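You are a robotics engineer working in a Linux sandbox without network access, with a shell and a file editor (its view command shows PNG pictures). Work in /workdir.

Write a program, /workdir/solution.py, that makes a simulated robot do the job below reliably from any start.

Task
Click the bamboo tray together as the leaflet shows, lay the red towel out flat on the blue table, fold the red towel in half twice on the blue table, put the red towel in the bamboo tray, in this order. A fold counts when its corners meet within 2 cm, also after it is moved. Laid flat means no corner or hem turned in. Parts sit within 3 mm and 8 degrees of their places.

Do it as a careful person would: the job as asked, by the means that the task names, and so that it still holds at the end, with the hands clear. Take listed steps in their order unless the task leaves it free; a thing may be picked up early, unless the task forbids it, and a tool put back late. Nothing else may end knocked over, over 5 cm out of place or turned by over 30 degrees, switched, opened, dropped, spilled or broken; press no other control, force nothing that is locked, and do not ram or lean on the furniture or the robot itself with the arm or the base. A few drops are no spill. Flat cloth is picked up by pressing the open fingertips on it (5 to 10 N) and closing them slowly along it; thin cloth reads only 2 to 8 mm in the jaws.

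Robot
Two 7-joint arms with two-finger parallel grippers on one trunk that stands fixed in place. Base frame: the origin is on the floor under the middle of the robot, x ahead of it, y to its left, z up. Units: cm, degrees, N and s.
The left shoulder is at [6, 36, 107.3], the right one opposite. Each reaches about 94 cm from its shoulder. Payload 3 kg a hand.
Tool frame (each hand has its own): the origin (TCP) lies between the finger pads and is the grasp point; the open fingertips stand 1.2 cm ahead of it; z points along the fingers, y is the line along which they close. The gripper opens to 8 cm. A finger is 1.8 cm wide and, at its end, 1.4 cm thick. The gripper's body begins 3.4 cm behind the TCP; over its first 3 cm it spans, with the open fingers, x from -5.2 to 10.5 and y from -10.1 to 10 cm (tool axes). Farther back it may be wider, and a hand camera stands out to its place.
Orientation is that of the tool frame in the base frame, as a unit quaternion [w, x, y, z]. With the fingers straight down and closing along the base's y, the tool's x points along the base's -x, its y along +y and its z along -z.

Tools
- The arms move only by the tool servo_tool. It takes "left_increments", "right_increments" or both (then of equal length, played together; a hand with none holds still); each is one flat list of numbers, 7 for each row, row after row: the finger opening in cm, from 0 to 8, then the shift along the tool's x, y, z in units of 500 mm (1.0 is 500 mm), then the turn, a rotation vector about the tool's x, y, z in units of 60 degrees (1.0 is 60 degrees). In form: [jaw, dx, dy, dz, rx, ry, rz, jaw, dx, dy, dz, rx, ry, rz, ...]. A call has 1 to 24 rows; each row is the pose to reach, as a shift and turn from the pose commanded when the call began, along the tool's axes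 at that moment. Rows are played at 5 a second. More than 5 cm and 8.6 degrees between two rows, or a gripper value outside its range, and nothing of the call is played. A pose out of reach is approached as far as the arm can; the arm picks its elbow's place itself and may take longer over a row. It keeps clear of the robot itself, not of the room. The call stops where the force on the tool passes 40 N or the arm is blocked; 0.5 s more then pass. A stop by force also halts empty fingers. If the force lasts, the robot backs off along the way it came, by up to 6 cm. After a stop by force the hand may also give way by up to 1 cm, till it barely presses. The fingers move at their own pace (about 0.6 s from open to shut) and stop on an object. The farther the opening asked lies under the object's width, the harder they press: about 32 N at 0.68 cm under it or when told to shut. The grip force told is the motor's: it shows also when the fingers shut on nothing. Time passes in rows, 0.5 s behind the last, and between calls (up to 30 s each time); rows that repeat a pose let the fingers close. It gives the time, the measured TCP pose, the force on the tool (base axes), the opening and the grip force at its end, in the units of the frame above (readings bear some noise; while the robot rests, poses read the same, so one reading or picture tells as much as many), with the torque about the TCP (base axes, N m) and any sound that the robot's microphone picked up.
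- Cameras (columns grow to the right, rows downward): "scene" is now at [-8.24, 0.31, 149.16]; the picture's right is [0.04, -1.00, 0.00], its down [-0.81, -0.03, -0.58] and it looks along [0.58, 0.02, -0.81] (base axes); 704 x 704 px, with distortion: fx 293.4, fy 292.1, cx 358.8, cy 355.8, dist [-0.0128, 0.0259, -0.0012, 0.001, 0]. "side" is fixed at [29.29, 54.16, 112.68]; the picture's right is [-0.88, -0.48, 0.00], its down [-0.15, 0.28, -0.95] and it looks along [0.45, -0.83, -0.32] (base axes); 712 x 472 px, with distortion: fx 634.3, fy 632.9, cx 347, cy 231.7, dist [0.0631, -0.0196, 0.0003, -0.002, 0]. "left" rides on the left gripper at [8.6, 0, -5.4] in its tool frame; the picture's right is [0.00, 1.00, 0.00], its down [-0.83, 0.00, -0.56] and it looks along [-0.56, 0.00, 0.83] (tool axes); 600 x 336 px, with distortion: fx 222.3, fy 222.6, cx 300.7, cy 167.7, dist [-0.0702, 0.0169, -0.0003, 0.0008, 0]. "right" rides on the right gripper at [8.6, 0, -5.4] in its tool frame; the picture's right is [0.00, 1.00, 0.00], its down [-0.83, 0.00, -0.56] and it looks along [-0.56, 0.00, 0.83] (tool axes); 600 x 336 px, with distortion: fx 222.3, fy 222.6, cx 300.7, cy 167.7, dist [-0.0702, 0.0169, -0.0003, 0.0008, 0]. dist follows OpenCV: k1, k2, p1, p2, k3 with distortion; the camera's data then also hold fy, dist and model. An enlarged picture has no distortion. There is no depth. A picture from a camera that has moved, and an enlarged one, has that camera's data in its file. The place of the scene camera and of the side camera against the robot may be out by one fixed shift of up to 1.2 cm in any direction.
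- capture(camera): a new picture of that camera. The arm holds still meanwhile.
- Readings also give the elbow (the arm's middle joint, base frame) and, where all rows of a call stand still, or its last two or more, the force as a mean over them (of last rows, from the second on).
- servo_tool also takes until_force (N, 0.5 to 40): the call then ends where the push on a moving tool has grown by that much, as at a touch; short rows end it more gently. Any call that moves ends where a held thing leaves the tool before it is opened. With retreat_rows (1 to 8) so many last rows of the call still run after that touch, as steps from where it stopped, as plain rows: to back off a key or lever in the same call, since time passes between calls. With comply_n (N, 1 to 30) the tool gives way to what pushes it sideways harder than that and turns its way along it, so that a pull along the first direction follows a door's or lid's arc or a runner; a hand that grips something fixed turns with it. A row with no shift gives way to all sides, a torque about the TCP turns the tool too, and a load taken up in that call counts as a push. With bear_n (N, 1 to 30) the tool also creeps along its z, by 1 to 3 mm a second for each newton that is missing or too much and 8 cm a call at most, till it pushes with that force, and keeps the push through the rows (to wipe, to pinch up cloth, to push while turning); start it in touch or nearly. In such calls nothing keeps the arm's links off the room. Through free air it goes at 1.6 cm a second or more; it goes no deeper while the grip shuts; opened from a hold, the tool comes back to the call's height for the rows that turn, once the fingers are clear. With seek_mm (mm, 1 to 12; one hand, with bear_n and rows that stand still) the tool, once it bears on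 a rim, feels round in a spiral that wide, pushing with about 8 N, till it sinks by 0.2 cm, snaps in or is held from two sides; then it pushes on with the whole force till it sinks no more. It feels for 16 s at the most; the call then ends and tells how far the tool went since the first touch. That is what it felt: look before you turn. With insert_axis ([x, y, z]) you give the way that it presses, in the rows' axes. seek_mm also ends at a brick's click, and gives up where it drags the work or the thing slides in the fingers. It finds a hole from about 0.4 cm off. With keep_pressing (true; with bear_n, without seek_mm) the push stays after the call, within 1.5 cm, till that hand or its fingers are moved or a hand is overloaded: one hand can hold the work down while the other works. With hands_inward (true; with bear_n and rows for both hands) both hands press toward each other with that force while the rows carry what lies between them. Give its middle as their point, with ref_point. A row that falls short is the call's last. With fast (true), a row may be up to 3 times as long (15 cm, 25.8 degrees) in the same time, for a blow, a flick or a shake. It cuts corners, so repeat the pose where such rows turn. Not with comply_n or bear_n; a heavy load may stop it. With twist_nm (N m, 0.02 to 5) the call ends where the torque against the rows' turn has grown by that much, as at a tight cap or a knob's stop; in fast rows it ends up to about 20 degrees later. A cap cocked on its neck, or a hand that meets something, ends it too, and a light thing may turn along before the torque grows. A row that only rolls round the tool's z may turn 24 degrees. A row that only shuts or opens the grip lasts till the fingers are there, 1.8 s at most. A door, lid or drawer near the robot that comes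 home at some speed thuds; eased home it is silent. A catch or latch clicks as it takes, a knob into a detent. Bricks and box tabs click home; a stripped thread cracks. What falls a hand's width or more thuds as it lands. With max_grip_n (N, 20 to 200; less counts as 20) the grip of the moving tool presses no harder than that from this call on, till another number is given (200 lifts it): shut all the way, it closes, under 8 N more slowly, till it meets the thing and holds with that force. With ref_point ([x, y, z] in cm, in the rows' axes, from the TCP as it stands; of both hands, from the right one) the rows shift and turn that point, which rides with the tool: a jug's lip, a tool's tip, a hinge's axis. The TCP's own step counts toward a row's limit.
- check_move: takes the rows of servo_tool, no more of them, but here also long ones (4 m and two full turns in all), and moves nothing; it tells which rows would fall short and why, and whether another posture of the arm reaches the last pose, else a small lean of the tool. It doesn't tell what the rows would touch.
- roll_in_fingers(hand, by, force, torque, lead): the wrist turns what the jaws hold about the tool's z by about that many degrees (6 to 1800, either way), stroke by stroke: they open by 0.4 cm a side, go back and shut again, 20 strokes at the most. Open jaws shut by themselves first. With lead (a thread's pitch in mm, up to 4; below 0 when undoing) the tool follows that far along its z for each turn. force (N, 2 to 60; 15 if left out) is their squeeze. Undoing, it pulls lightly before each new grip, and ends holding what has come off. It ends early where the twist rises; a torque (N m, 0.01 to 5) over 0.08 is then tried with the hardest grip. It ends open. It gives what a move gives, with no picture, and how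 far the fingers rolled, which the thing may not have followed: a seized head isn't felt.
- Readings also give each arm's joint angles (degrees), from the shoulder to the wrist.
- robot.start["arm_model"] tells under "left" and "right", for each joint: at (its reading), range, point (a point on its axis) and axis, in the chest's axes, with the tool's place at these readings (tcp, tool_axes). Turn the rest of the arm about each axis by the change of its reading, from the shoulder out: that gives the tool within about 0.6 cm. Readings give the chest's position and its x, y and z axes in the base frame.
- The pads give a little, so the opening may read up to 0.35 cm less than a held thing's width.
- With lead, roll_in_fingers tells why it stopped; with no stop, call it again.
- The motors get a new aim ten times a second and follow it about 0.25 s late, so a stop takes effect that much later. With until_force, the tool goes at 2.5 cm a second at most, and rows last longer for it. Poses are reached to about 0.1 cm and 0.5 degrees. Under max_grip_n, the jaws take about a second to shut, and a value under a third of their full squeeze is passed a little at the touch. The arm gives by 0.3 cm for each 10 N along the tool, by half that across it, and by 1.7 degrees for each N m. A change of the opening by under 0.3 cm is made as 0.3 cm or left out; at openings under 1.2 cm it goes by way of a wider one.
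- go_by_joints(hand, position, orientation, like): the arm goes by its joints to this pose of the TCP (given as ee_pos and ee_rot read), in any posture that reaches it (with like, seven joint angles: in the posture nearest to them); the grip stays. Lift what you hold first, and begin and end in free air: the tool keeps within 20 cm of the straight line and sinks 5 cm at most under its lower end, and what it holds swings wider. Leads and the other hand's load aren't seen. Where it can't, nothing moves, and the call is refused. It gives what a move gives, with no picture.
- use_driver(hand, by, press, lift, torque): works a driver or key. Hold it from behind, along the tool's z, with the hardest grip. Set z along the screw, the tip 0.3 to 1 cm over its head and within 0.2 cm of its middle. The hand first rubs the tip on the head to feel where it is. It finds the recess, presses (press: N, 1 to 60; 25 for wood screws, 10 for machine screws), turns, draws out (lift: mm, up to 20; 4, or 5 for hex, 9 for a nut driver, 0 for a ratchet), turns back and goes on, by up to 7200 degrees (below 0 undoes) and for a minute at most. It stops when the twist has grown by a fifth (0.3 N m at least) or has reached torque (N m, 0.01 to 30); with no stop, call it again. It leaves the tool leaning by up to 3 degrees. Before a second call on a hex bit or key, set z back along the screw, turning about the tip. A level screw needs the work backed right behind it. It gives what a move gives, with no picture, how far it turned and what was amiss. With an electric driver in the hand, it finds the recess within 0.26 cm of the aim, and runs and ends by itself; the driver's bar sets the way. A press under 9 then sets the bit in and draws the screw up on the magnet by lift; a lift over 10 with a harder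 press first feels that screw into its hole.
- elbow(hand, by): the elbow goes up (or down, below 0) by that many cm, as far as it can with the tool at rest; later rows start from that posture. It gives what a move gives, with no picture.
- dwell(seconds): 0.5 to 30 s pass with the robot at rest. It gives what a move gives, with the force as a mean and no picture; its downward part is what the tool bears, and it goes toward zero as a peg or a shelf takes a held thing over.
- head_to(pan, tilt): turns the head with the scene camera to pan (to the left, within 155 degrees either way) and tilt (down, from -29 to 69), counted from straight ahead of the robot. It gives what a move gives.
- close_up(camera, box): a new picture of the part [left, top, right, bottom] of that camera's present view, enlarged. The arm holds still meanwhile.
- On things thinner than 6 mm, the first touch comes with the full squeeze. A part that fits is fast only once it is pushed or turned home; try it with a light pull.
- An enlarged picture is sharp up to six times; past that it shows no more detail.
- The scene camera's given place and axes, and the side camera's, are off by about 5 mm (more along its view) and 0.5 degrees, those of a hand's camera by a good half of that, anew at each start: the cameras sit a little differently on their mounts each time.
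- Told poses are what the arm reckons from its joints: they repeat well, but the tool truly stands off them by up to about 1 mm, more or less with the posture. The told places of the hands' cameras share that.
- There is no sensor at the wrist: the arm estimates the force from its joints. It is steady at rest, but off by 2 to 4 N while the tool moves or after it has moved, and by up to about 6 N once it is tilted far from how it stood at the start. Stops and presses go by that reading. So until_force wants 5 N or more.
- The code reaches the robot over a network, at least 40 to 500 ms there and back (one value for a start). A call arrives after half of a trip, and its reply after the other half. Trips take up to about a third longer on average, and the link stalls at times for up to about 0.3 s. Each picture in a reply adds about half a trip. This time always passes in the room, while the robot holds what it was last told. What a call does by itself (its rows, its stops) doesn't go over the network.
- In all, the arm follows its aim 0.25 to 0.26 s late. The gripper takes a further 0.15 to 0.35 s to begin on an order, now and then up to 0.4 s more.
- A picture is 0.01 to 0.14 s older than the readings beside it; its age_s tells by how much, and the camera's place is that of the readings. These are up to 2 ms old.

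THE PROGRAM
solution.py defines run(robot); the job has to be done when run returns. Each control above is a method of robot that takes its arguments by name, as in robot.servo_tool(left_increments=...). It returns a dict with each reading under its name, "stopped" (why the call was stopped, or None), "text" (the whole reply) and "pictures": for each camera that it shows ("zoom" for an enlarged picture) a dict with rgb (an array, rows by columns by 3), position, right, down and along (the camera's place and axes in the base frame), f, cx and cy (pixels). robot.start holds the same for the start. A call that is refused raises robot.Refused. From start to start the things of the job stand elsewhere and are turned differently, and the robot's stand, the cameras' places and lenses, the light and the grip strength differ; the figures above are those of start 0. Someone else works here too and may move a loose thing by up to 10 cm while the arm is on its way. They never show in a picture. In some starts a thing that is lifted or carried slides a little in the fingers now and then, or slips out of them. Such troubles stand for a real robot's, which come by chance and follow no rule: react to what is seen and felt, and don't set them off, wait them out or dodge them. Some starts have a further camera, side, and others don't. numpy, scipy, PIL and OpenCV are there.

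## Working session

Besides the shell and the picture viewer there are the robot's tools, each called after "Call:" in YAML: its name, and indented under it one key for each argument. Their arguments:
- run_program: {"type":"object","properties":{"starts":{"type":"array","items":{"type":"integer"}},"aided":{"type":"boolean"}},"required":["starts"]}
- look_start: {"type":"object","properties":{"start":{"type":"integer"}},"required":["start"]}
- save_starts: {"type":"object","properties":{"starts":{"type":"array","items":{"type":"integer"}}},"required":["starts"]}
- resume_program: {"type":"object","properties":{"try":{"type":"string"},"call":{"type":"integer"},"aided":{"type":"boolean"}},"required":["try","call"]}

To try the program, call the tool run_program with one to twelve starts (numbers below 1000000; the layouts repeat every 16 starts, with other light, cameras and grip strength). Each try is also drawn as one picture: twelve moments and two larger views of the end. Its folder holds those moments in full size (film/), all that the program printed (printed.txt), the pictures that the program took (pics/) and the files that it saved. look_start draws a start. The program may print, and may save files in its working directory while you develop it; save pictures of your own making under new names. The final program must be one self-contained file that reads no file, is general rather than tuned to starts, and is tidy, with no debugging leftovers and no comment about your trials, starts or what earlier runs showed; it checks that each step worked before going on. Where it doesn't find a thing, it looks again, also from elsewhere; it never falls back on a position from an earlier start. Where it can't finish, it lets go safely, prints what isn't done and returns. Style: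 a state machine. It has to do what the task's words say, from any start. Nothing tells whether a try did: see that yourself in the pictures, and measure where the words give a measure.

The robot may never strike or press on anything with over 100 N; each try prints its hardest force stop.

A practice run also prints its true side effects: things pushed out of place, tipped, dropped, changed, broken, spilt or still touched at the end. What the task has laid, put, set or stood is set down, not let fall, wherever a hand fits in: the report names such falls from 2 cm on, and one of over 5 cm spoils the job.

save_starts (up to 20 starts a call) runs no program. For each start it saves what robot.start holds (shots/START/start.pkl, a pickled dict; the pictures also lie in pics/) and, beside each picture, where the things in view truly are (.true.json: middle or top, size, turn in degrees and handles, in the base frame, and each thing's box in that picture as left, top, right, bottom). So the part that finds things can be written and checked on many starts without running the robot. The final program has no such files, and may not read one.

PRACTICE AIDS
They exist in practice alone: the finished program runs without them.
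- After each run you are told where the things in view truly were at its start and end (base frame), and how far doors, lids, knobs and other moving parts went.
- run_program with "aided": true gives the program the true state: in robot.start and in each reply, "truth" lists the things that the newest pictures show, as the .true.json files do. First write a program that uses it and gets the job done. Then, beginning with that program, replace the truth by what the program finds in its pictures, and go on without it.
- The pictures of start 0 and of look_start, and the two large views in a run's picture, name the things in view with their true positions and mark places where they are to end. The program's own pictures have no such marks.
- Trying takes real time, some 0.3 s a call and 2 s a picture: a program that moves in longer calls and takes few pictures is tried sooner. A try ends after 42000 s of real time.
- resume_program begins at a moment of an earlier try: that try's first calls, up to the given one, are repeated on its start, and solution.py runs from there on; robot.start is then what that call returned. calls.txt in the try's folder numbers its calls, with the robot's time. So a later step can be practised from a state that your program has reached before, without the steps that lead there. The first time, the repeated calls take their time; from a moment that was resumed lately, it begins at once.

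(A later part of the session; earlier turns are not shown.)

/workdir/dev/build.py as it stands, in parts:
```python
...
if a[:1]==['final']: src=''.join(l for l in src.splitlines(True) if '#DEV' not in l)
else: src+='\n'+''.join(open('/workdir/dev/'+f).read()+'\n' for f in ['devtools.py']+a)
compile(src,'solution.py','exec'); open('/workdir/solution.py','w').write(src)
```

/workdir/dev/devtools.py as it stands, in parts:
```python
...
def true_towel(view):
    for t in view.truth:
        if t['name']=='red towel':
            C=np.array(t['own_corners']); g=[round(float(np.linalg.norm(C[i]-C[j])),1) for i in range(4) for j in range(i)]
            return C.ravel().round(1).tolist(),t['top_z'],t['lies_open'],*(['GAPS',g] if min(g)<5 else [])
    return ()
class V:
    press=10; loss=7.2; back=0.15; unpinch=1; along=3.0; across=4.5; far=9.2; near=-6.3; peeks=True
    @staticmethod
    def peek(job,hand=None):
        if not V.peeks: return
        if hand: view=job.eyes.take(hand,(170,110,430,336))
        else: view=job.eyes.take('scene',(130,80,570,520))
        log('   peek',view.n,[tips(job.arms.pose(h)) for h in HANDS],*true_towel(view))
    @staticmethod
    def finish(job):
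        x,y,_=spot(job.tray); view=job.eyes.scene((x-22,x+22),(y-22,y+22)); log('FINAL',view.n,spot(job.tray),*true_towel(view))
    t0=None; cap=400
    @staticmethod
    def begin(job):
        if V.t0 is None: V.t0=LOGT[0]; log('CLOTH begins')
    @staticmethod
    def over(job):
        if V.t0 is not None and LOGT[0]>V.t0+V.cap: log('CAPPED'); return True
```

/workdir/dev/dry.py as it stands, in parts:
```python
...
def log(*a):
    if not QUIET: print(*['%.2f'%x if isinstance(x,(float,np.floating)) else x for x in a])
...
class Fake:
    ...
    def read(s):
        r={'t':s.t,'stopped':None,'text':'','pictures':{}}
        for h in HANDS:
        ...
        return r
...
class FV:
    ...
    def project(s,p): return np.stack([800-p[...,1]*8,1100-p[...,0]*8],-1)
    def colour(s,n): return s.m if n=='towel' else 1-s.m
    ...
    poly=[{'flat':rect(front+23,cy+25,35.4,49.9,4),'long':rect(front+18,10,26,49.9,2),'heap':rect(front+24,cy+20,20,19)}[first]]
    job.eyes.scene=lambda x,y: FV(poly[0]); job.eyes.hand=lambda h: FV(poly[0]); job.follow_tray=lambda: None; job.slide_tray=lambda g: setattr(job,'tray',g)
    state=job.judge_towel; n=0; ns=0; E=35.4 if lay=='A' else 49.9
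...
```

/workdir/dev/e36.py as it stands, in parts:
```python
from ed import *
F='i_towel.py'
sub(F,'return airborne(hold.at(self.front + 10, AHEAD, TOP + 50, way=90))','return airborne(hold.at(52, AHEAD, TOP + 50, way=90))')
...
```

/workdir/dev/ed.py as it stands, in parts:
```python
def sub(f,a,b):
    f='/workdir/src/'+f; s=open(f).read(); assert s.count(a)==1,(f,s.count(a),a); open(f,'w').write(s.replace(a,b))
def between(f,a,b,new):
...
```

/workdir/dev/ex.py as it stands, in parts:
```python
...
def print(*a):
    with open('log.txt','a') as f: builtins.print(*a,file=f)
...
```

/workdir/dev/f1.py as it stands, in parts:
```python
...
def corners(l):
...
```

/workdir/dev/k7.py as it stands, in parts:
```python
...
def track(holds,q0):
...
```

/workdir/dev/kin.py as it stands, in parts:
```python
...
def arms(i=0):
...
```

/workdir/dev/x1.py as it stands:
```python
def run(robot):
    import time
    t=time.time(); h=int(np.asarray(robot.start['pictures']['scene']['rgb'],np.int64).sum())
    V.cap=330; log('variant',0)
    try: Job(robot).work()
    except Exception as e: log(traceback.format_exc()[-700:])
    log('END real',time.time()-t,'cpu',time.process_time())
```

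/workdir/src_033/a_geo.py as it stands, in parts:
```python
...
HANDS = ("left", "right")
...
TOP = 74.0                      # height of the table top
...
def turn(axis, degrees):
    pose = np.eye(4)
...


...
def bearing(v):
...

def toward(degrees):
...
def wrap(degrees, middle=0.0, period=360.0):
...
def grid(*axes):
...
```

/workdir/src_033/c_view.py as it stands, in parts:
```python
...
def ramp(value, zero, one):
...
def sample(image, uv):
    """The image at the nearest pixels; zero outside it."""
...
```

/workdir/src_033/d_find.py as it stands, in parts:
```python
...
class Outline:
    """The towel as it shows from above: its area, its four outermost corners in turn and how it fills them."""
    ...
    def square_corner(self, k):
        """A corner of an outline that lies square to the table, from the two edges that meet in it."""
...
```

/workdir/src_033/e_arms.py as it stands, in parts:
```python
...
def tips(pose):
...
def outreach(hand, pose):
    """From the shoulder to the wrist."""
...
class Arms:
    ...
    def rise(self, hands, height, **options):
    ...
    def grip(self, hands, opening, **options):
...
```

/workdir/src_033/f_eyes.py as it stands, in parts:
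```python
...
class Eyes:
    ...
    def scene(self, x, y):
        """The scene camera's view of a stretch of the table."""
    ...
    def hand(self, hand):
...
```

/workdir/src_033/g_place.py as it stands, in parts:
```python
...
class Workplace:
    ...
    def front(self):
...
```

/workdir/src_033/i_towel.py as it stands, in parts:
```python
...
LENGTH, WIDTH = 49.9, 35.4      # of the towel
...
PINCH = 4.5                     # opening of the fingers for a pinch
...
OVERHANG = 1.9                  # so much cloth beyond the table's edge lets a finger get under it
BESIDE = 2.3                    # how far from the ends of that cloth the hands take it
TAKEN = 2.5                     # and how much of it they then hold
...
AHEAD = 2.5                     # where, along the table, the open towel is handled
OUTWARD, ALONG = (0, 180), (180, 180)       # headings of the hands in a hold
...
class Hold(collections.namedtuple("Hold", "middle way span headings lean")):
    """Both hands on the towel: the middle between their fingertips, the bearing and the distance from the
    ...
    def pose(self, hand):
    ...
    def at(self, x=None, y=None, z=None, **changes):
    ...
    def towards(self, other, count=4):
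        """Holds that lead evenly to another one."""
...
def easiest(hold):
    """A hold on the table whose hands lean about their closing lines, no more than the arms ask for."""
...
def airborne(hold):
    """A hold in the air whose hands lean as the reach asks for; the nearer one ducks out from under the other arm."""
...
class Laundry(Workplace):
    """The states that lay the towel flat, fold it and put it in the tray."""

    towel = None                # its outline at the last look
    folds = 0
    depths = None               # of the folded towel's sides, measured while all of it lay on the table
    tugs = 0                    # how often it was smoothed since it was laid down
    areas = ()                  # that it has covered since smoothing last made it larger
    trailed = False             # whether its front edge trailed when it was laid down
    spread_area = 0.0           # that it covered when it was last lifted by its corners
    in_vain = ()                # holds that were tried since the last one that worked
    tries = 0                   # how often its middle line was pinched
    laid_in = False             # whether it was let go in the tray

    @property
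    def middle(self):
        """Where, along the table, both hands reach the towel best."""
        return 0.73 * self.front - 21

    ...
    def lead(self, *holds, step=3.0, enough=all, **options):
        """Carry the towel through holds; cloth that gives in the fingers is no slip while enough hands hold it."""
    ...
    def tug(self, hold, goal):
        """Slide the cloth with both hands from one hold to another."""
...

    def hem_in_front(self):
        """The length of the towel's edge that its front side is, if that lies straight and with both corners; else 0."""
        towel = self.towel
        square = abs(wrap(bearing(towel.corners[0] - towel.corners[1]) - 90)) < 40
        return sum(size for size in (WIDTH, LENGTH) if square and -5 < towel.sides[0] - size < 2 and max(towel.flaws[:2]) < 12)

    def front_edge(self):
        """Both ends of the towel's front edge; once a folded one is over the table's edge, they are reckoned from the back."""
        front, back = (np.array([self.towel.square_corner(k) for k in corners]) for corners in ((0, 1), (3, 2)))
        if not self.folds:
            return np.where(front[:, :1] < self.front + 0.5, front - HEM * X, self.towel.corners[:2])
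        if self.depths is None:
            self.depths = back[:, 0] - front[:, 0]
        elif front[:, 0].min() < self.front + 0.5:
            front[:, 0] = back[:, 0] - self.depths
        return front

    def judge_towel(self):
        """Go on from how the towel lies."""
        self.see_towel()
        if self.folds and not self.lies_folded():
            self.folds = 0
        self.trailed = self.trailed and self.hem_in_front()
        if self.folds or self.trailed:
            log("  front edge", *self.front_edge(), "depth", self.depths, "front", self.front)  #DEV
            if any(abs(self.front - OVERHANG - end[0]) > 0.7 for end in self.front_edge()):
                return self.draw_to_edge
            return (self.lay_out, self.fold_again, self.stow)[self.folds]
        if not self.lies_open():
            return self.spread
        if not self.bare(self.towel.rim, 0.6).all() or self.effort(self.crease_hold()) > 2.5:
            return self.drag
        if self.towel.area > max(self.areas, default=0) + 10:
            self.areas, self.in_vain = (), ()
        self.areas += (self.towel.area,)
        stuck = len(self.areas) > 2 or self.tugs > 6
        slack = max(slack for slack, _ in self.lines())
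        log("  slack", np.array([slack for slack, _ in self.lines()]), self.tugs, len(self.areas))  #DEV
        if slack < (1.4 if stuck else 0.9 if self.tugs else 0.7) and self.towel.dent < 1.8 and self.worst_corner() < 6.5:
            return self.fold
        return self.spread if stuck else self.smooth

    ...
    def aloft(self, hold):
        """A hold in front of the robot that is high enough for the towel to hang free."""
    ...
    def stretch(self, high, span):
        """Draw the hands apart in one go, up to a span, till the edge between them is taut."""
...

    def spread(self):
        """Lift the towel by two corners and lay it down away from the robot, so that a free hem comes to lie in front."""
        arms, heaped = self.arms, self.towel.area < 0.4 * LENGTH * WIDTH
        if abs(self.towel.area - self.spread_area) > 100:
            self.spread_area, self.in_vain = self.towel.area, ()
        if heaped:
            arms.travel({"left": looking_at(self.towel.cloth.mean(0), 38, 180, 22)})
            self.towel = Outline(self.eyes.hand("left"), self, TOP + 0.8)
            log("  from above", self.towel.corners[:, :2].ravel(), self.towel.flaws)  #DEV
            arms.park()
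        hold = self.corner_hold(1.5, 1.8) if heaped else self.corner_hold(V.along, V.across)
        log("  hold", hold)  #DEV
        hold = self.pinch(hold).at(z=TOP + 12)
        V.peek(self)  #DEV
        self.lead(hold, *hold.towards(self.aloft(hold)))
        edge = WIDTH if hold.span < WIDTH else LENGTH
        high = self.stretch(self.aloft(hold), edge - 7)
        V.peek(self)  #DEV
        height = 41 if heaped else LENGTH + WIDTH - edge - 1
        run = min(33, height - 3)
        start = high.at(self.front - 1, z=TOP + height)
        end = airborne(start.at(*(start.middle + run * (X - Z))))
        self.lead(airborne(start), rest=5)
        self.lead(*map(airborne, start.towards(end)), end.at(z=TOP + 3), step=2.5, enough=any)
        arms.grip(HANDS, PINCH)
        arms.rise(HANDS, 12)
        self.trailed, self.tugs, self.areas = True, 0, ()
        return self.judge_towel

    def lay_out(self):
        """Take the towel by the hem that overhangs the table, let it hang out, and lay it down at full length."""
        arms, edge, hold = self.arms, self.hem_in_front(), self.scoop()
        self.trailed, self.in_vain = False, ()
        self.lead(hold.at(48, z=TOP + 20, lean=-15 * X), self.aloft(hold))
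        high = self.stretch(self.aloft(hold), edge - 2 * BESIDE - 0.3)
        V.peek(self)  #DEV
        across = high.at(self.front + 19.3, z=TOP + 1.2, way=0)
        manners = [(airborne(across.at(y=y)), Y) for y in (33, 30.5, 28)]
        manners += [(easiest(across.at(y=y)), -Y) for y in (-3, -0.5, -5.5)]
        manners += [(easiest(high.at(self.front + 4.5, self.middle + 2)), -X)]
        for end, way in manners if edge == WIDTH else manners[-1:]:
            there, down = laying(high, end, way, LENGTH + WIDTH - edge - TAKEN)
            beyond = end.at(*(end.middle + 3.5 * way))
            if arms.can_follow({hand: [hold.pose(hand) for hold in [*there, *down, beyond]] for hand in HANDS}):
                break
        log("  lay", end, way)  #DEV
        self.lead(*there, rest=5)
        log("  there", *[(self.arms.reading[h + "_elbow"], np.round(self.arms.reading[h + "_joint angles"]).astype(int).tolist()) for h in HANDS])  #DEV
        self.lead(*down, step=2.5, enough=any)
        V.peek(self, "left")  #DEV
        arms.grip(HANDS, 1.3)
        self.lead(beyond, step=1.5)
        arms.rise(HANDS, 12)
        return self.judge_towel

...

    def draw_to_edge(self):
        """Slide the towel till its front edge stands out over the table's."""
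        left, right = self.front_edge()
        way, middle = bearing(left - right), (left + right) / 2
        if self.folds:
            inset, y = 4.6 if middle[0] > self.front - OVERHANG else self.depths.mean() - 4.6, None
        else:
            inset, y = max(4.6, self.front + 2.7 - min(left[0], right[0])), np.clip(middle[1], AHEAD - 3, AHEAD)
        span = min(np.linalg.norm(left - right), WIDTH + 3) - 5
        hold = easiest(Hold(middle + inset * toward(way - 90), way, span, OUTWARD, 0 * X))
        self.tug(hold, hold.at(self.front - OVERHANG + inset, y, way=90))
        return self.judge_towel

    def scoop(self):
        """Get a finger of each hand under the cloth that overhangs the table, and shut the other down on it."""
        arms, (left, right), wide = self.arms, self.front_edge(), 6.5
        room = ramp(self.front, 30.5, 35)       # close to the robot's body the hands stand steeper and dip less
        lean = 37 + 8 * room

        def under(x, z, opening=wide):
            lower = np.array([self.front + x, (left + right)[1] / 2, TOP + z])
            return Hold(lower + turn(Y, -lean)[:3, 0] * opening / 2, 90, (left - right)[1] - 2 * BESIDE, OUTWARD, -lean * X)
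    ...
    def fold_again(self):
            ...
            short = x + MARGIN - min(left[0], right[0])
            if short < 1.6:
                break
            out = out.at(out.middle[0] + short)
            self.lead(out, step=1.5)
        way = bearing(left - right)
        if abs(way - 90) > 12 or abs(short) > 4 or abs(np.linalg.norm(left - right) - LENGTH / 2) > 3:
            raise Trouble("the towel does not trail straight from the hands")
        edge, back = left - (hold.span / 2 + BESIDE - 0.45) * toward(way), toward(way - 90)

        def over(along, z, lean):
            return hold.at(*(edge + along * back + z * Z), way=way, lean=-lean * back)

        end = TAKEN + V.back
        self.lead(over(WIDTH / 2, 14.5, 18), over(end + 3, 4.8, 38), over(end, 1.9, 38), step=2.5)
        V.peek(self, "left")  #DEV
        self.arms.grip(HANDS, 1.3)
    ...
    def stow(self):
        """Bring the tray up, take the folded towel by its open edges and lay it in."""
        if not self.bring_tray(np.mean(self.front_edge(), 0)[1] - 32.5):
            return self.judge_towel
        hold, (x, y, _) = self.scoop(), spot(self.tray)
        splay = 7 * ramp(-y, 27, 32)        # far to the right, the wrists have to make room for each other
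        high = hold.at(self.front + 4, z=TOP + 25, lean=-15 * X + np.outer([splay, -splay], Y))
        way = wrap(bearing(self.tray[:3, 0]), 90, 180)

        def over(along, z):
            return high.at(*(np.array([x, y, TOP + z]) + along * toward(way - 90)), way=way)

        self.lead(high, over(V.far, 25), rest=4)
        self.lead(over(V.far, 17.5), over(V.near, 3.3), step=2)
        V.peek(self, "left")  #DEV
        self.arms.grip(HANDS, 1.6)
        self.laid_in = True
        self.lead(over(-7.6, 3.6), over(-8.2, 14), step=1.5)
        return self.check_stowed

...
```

```bash
cd /workdir/dev; sed -n 75,141p ../src/g_place.py; cat > e1.py <<'E'
from ed import *
f='i_towel.py'
sub(f,'''    trailed = False             # whether its front edge trailed when it was laid down
''','''    trailed = False             # whether its front edge trailed when it was laid down
    draws = 0                   # how often that edge was drawn to the table's since
''')
between(f,'    def hem_in_front(self):','    def front_edge(self):','''    def hem_in_front(self):
        """The length of the towel's edge that its front side is, if that lies straight and with both corners; else 0."""
        towel, pleats = self.towel, 5 if self.draws else 9
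        if abs(wrap(bearing(towel.corners[0] - towel.corners[1]) - 90)) > 40 or max(towel.flaws[:2]) > 12:
            return 0
        return sum(size for size in (WIDTH, LENGTH) if -pleats < towel.sides[0] - size < 2)

''')
between(f,'        self.trailed = self.trailed and self.hem_in_front()','            return (self.lay_out','''        self.trailed = self.trailed and self.draws < 7 and self.hem_in_front()
        if self.folds or self.trailed:
            log("  front edge", *self.front_edge(), "depth", self.depths, "front", self.front)  #DEV
            spare = self.front - OVERHANG - self.front_edge()[:, 0]
            if spare.min() < -0.7 or spare.max() > (0.7 if self.folds else 1.1):
                return self.draw_to_edge
''')
between(f,'    def spread(self):','        arms, heaped =','''    def hanging_length(self, high):
        """How far the towel hangs down from a hold in front of the scene camera."""
        view = self.eyes.scene((45, 120), (-45, 50))
        across, down = np.arange(-high.span / 2 - 5, high.span / 2 + 5, 0.5), np.arange(0, 50, 0.5)
        points = high.middle + grid([0], across, -down).reshape(len(across), len(down), 3)
        log("  hangs", view.n, *true_towel(view))  #DEV
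        return down[(sample(view.colour("towel"), view.project(points)) > 0.5).sum(0) >= 6].max(initial=25)

    def spread(self):
        """Lift the towel by two corners and drag it up over the table's edge, so that a free hem comes to lie in front."""
''')
between(f,'        edge = WIDTH if hold.span < WIDTH else LENGTH','        arms.grip(HANDS, PINCH)\n        arms.rise(HANDS, 12)\n        self.trailed, self.tugs','''        high = self.stretch(self.aloft(hold), (WIDTH if hold.span < WIDTH else LENGTH) - 7)
        length = self.hanging_length(high)
        log("  length", length)  #DEV
        start = high.at(max(self.front - 5, 29), z=TOP + max(length - 12, 26))
        end = airborne(start.at(self.front + min(length + 2, 33), z=TOP + max(1.4 * length - 41, 3)))
        self.lead(airborne(high.at(start.middle[0])), airborne(start), rest=5)
        self.lead(*map(airborne, start.towards(end)), end.at(z=TOP + 3), step=2.5, enough=any)
''')
sub(f,'self.trailed, self.tugs, self.areas = True, 0, ()','self.trailed, self.draws, self.tugs, self.areas = True, 0, 0, ()')
sub(f,'''        manners = [(airborne(across.at(y=y)), Y) for y in (33, 30.5, 28)]
        manners += [(easiest(across.at(y=y)), -Y) for y in (-3, -0.5, -5.5)]
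''','''        manners = [(easiest(across.at(y=y)), -Y) for y in (-6, -4, -8.5)]
        manners += [(airborne(across.at(y=y)), Y) for y in (33, 30.5, 28)]
''')
sub(f,'''        arms.grip(HANDS, 1.3)
        self.lead(beyond, step=1.5)
        arms.rise(HANDS, 12)
''','''        arms.grip(HANDS, 1.1 + 1.4 * max(map(arms.width, HANDS)))
        self.lead(beyond, step=1.5)
        arms.rise(HANDS, 12, jaw=PINCH)
''')
between(f,'    def draw_to_edge(self):','    def scoop(self):','''    def draw_to_edge(self):
        """Slide the towel till its front edge stands out over the table's; cloth that hangs down is pulled up first."""
        left, right = self.front_edge()
        way, middle, length = bearing(left - right), (left + right) / 2, np.linalg.norm(left - right)
        inset, x, y, pleats = 4.6, self.front - OVERHANG, None, 0
        if not self.folds:
            self.draws += 1
            y, pleats = np.clip(middle[1], AHEAD - 3, AHEAD), np.clip(self.hem_in_front() - 1 - length, 0, 6)
            if min(left[0], right[0]) < x - 1.1:
                inset, x = 14, self.front + 4
        elif middle[0] < x:
            inset = self.depths.mean() - inset
        hold = easiest(Hold(middle + inset * toward(way - 90), way, min(length, WIDTH + 3) - 5, OUTWARD, 0 * X))
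        self.tug(hold, hold.at(x + inset, y, way=90, span=hold.span + pleats))
        return self.judge_towel

''')
between(f,'        edge, back = left - (hold.span / 2','        V.peek(self, "left")  #DEV\n        self.arms.grip(HANDS, 1.3)\n        self.folds, self.depths = 2','''        back, end = toward(way - 90), TAKEN + V.back

        def over(along, z, lean):
            return hold.at(*(left - (hold.span / 2 + BESIDE - 0.45) * toward(way) + along * back + z * Z), way=way, lean=-lean * back)

        self.lead(over(WIDTH / 2, 14.5, 18), step=2.5)  #DEV
        V.peek(self)  #DEV
        self.lead(over(WIDTH / 2, 14.5, 18), over(end + 1, 7, 38), step=2.5)
        V.tail(self)  #DEV
        corner = Outline(self.eyes.hand("left"), self).square_corner(0)
        log("  corner", corner, "was", left)  #DEV
        if np.linalg.norm(corner - left) < 2.5:
            left = corner
        self.lead(over(end, 1.9, 38), step=1.5)
''')
sub(f,'self.lead(over(-7.6, 3.6), over(-8.2, 14), step=1.5)','self.lead(over(-7.1, 3.6), over(-7.9, 14), step=1.5)')
s=open('devtools.py').read()
s=s.replace('far=9.2; near=-6.3','far=10.0; near=-5.5').replace('''    @staticmethod
    def finish''','''    @staticmethod
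    def tail(job):
        if not V.peeks: return
        y=tips(job.arms.pose('left'))[1]-10; view=job.eyes.scene((job.front-8,job.front+30),(y-22,y+22))
        log('   tail',view.n,*true_towel(view))
    @staticmethod
    def finish''')
open('devtools.py','w').write(s)
s=open('dry.py').read()
s=s.replace("job.follow_tray=lambda: None;","job.follow_tray=lambda: None; job.hanging_length=lambda h: {'heap':33 if cy else 43}.get(first,29);")
open('dry.py','w').write(s)
E
python3 e1.py && python3 dry.py q
```

```text
        pose = self.tray_in(self.eyes.scene((x - 30, x + 30), (y - 30, y + 30)), self.seated_parts())
        if np.any(apart(pose, self.tray) > [0.8, 2]):
            self.tray = pose

    def calibrate(self):
        """Learn the mounting errors of the right hand's camera and the scene camera from the tray."""
        views, middle = [], np.minimum(spot(self.tray), [66, 99, 99])
        for distance, heading, lean, aside in ((40, 180, -10, (0, 4)), (28, 100, -15, (0, 0)),
                                               (28, 260, 10, (0, 0)), (20, 320, 0, (-8, 0))):
            self.arms.travel({"right": looking_at(middle + [*aside, RIM], distance, heading, lean)})
            views.append((self.eyes.hand("right"), [self.own_hand()]))
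        self.tray = self.tray_in(*views[0])
        numbers, shares = fit(lambda n: [(view, view.told @ motion(n[:6]), TRAY, slid(self.tray, n[6:]), hidden)
                                         for view, hidden in views],
                              np.array([0.3, 0.3, 0.5, 0.35, 0.35, 0.35, 1, 1, 2]), (16, 10, 6, 4, 2.5, 1.5))
        log("calibrated", numbers[:6], np.array(shares), versus(views[0][0], "tray", slid(self.tray, numbers[6:])))  #DEV
        if min(shares) < 0.5:
            return self.look_round
        self.eyes.error["right"], self.tray = numbers[:6], slid(self.tray, numbers[6:])
        self.arms.park(["right"])
        view = self.eyes.scene((26, 118), (-84, 74))
        numbers, shares = fit(lambda n: [(view, view.told @ motion(n[:6]), shape, pose, ()) for shape, pose in
                                         ((TRAY, self.tray), (TABLE, slid(self.table, n[6:])))],
                              np.array([0.9, 0.9, 0.9, 0.5, 0.5, 0.5, 2, 2, 0.2]), (9, 6, 4, 2.5, 1.5))
        log("scene", numbers[:6], np.array(shares), spot(slid(self.table, numbers[6:])))  #DEV
        if shares[0] < 0.5:
            return self.look_round
        self.eyes.error["scene"], self.table = numbers[:6], slid(self.table, numbers[6:])
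        view.camera = view.told @ motion(numbers[:6])
        self.leaflet, _ = find_leaflet(view, self.table)
        self.calibrated = True
        return self.carry_on

    def way_is_clear(self, goal):
        way = np.r_[spot(goal)[:2] - spot(self.tray)[:2], wrap(bearing(goal[:3, 0]) - bearing(self.tray[:3, 0]))]
        others = self.surroundings(self.loose)
        least = min(1.5, gap(TRAY, self.tray, others) - 0.1)
        return all(gap(TRAY, slid(self.tray, way * share), others) > least for share in np.linspace(0.1, 1, 10))

    def slide_tray(self, goal):
        """Take the tray by a side (its rail, once that is on) and slide it to a pose."""
        arms = self.arms
        grips = [shift(*spot(SITES[k][1])) @ hand_at((0, 0, 3.0 if k in self.seated else -0.2), heading)
                 for k in (2, 3) for heading in (0, 180)]
        swing = wrap(bearing(goal[:3, 0]) - bearing(self.tray[:3, 0]))
        others = self.surroundings(self.loose)

        def cost(grip):
            wound = abs(winding("right", goal @ grip) - winding("right", self.tray @ grip) - swing) > 120
            return 9 * wound + sum(strain("right", tray @ grip) + max(0, 1 - gap(hand_shape(4), tray @ grip, others))
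                                   for tray in (self.tray, goal))

        grip = min(grips, key=cost)
        arms.travel({"right": raised(self.tray @ grip, 14)}, jaw=4.5)
        self.tray = self.tray_in(self.eyes.hand("right"), [self.own_hand(), *self.seated_parts()])
        arms.move("right", raised(self.tray @ grip, 3))
        if not arms.move("right", self.tray @ grip, step=1.5, until_force=10):
            raise Trouble("the hand does not get down to the tray")
        arms.grip(["right"], 0)
        if abs(arms.width("right") - 1.4) > 0.35:
            raise Trouble("the tray is not in the fingers")
        way = np.r_[spot(goal)[:2] - spot(self.tray)[:2], wrap(bearing(goal[:3, 0]) - bearing(self.tray[:3, 0]))]
        arms.move("right", *(slid(self.tray, way * share) @ grip for share in np.linspace(0.1, 1, 10)), step=2)
        self.tray = slid(self.tray, way)
        arms.grip(["right"], 4.5)
        arms.rise(["right"], 14)
        self.tray = self.tray_in(self.eyes.hand("right"), [self.own_hand(), *self.seated_parts()])
##### 45.3 -15 flat A
== drag 0
== fold 13
   BODY fold left 0.3 [80.45  1.71 76.06]
   BODY fold left 0.3 [80.45 -0.29 76.06]
   BODY fold left 0.3 [80.45 -0.29 76.06]
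== draw_to_edge 40
== fold_again 53
== draw_to_edge 91
== stow 103
103 {('drag', 'right'): (np.float64(0.9), array([ 85., -11.,  75.]), -13), ('judge_towel', 'right'): (np.float64(0.3), array([ 83., -11.,  96.]), -18), ('fold', 'right'): (np.float64(0.8), array([ 50.,  34., 102.]), -58), ('fold', 'left'): (np.float64(1.1), array([80., -4., 78.]), -28), ('judge_towel', 'left'): (np.float64(1.0), array([80., -4., 96.]), -28), ('fold_again', 'left'): (np.float64(0.9), array([43., 22., 87.]), 70)}
##### 30.3 -5 heap A
== spread 0
== draw_to_edge 41
== lay_out 55
== smooth 93
== fold 105
   BODY fold left 0.3 [65.45 -9.24 76.06]
   BODY fold left 0.3 [ 65.45 -11.24  76.06]
   BODY fold left 0.3 [ 65.45 -11.24  76.06]
== draw_to_edge 132
== fold_again 144
== draw_to_edge 181
== stow 193
193 {('lay_out', 'left'): (np.float64(2.0), array([28., 17., 79.]), 50), ('lay_out', 'right'): (np.float64(0.8), array([ 34.,  44., 124.]), -71), ('judge_towel', 'left'): (np.float64(0.4), array([ 65., -10.,  96.]), 142), ('fold_again', 'left'): (np.float64(0.7), array([28., 11., 87.]), 42)}
##### 40.3 5 heap A
== spread 0
== draw_to_edge 42
== lay_out 56
== smooth 94
== fold 106
   BODY fold left 0.3 [75.45 -1.94 76.06]
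   BODY fold left 0.3 [75.45 -3.94 76.06]
   BODY fold left 0.3 [75.45 -3.94 76.06]
== draw_to_edge 134
== fold_again 146
== draw_to_edge 183
== stow 195
195 {('lay_out', 'left'): (np.float64(1.1), array([ 75., -10.,  76.]), 146), ('lay_out', 'right'): (np.float64(1.0), array([ 44.,  45., 124.]), -65), ('judge_towel', 'left'): (np.float64(1.0), array([75., -9., 96.]), 146), ('fold', 'left'): (np.float64(0.3), array([75., -7., 78.]), -32), ('fold_again', 'left'): (np.float64(1.5), array([38., 19., 87.]), 61)}
##### 35.3 0 heap A
== spread 0
== draw_to_edge 42
== lay_out 56
== smooth 94
== fold 106
   BODY fold left 0.3 [70.45 -5.59 76.06]
   BODY fold left 0.3 [70.45 -7.59 76.06]
   BODY fold left 0.3 [70.45 -7.59 76.06]
== draw_to_edge 133
== fold_again 145
== draw_to_edge 182
== stow 194
194 {('lay_out', 'left'): (np.float64(1.1), array([33., 17., 79.]), 55), ('lay_out', 'right'): (np.float64(0.9), array([ 39.,  44., 124.]), -68), ('fold_again', 'left'): (np.float64(1.5), array([33., 15., 87.]), 52)}
##### 40.3 -15 long B
== spread 0
== draw_to_edge 30
== lay_out 44
== smooth 78
== fold 91
   BODY fold left 0.3 [75.45 -1.94 76.06]
   BODY fold left 0.3 [75.45 -3.94 76.06]
   BODY fold left 0.3 [75.45 -3.94 76.06]
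== draw_to_edge 118
== fold_again 130
== draw_to_edge 167
== stow 179
179 {('lay_out', 'left'): (np.float64(1.8), array([38., 25., 79.]), 70), ('lay_out', 'right'): (np.float64(0.8), array([ 38., -21.,  79.]), 64), ('fold', 'left'): (np.float64(0.3), array([75., -7., 78.]), -32), ('fold_again', 'left'): (np.float64(1.5), array([38., 19., 87.]), 61)}
##### 45.3 -5 heap A
== spread 0
== draw_to_edge 41
== lay_out 56
== smooth 94
== fold 106
   BODY fold left 0.3 [80.45  1.71 76.06]
   BODY fold left 0.3 [80.45 -0.29 76.06]
   BODY fold left 0.3 [80.45 -0.29 76.06]
== draw_to_edge 133
== fold_again 146
== draw_to_edge 183
== stow 196
196 {('lay_out', 'left'): (np.float64(3.5), array([ 80., -10.,  76.]), 148), ('lay_out', 'right'): (np.float64(1.3), array([ 49.,  45., 123.]), -62), ('judge_towel', 'left'): (np.float64(3.2), array([80., -9., 96.]), 148), ('smooth', 'right'): (np.float64(1.0), array([ 65., -14.,  90.]), -109), ('judge_towel', 'right'): (np.float64(0.9), array([ 65., -15.,  96.]), -108), ('fold', 'right'): (np.float64(0.8), array([ 50.,  34., 102.]), -58), ('fold', 'left'): (np.float64(1.1), array([80., -4., 78.]), -28), ('fold_again', 'left'): (np.float64(0.9), array([43., 22., 87.]), 70)}
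##### 30.3 -5 long B
== spread 0
== draw_to_edge 36
== lay_out 50
== smooth 84
== fold 96
   BODY fold left 0.3 [65.45 -9.24 76.06]
   BODY fold left 0.3 [ 65.45 -11.24  76.06]
   BODY fold left 0.3 [ 65.45 -11.24  76.06]
== draw_to_edge 123
== fold_again 135
== draw_to_edge 172
== stow 184
184 {('lay_out', 'left'): (np.float64(6.0), array([28., 25., 79.]), 63), ('lay_out', 'right'): (np.float64(3.7), array([ 28., -21.,  79.]), 55), ('fold_again', 'left'): (np.float64(0.7), array([28., 11., 87.]), 42)}
```

```bash
cd /workdir/dev; cat > e2.py <<'E'
from ed import *
f='i_towel.py'
sub(f,'''            if min(left[0], right[0]) < x - 1.1:
                inset, x = 14, self.front + 4
''','''            spare = max(0, x - left[0], x - right[0])
            inset, x = (14, self.front + 4) if spare > 1.1 else (inset + spare, x)
''')
sub(f,'over(end + 1, 7, 38), step=2.5)','over(end + 1, 7, 28), step=2.5)')
E
python3 e2.py; sed -n '1,/^for front/p' k6.py | sed '$d' > k7.py; cat >> k7.py <<'E'
for front in (30.3,35.3,40.3,45.3):
  lean=37+8*ramp(front,30.5,35); middle=.73*front-21
  for l in (38,28):
        h=Hold(np.array([front-2.5,middle-1,TOP-3])+turn(Y,-lean)[:3,0]*3.25,90,20,OUTWARD,-lean*X)
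        hs=[h]*4+[h.at(front+3,z=TOP+36,lean=-10*X),h.at(front+28.7,z=TOP+14,lean=-10*X)]
        t=track(hs,([25, 0, 12, 160, -120, 30, 63], [8, 20, 40, 140, -103, 45, 46]))
        hs=[hs[-1],h.at(front+20.3,z=TOP+14.5,lean=-18*X),h.at(front+6.2,z=TOP+7,lean=-l*X),h.at(front+5.2,z=TOP+1.9,lean=-38*X)]
        t2=track(hs,[t[k][2] for k in HANDS]); print(front,l,[v[:3] for v in t2.values()],[round(np.linalg.norm(outreach('left',x.pose('left')))) for x in hs])
E
python3 k7.py; python3 dry.py q | grep -c stow; python3 -c "
for s in range(320,360): print(s,s%16,end='; ')"
```

```text
30.3 38 [(None, 22, [87, 25, -37, 148, -125, 19, 89]), (None, 21, [76, 22, -28, 149, -123, 23, 83])] [56, 46, 32, 33]
30.3 28 [(None, 23, [84, 24, -35, 149, -125, 20, 87]), (None, 22, [77, 22, -28, 149, -123, 23, 84])] [56, 46, 33, 33]
35.3 38 [(3, 0, [103, 53, -51, 162, -5, -33, -14]), (None, 31, [66, 25, -21, 140, -118, 21, 74])] [59, 48, 32, 33]
35.3 28 [(3, 0, [103, 53, -51, 162, -4, -33, -15]), (None, 31, [67, 26, -22, 140, -118, 21, 74])] [59, 48, 34, 33]
40.3 38 [(2, 0, [82, 47, -42, 158, 2, -33, -35]), (None, 40, [43, 28, -1, 132, -111, 26, 59])] [62, 51, 34, 35]
40.3 28 [(3, 0, [81, 46, -40, 158, 4, -33, -38]), (None, 40, [43, 28, -1, 132, -111, 26, 59])] [62, 51, 36, 35]
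45.3 38 [(2, 0, [62, 44, -34, 154, 3, -33, -50]), (None, 44, [23, 36, 19, 122, -107, 33, 46])] [66, 55, 36, 37]
45.3 28 [(3, 0, [59, 42, -31, 154, 5, -33, -54]), (None, 44, [23, 36, 19, 122, -107, 33, 46])] [66, 55, 39, 37]
7
320 0; 321 1; 322 2; 323 3; 324 4; 325 5; 326 6; 327 7; 328 8; 329 9; 330 10; 331 11; 332 12; 333 13; 334 14; 335 15; 336 0; 337 1; 338 2; 339 3; 340 4; 341 5; 342 6; 343 7; 344 8; 345 9; 346 10; 347 11; 348 12; 349 13; 350 14; 351 15; 352 0; 353 1; 354 2; 355 3; 356 4; 357 5; 358 6; 359 7; 
```

```bash
cd /workdir; sed -i 's/V.cap=330/V.cap=400/' dev/x1.py; python3 dev/build.py x1.py
```

```text
(no output)
```

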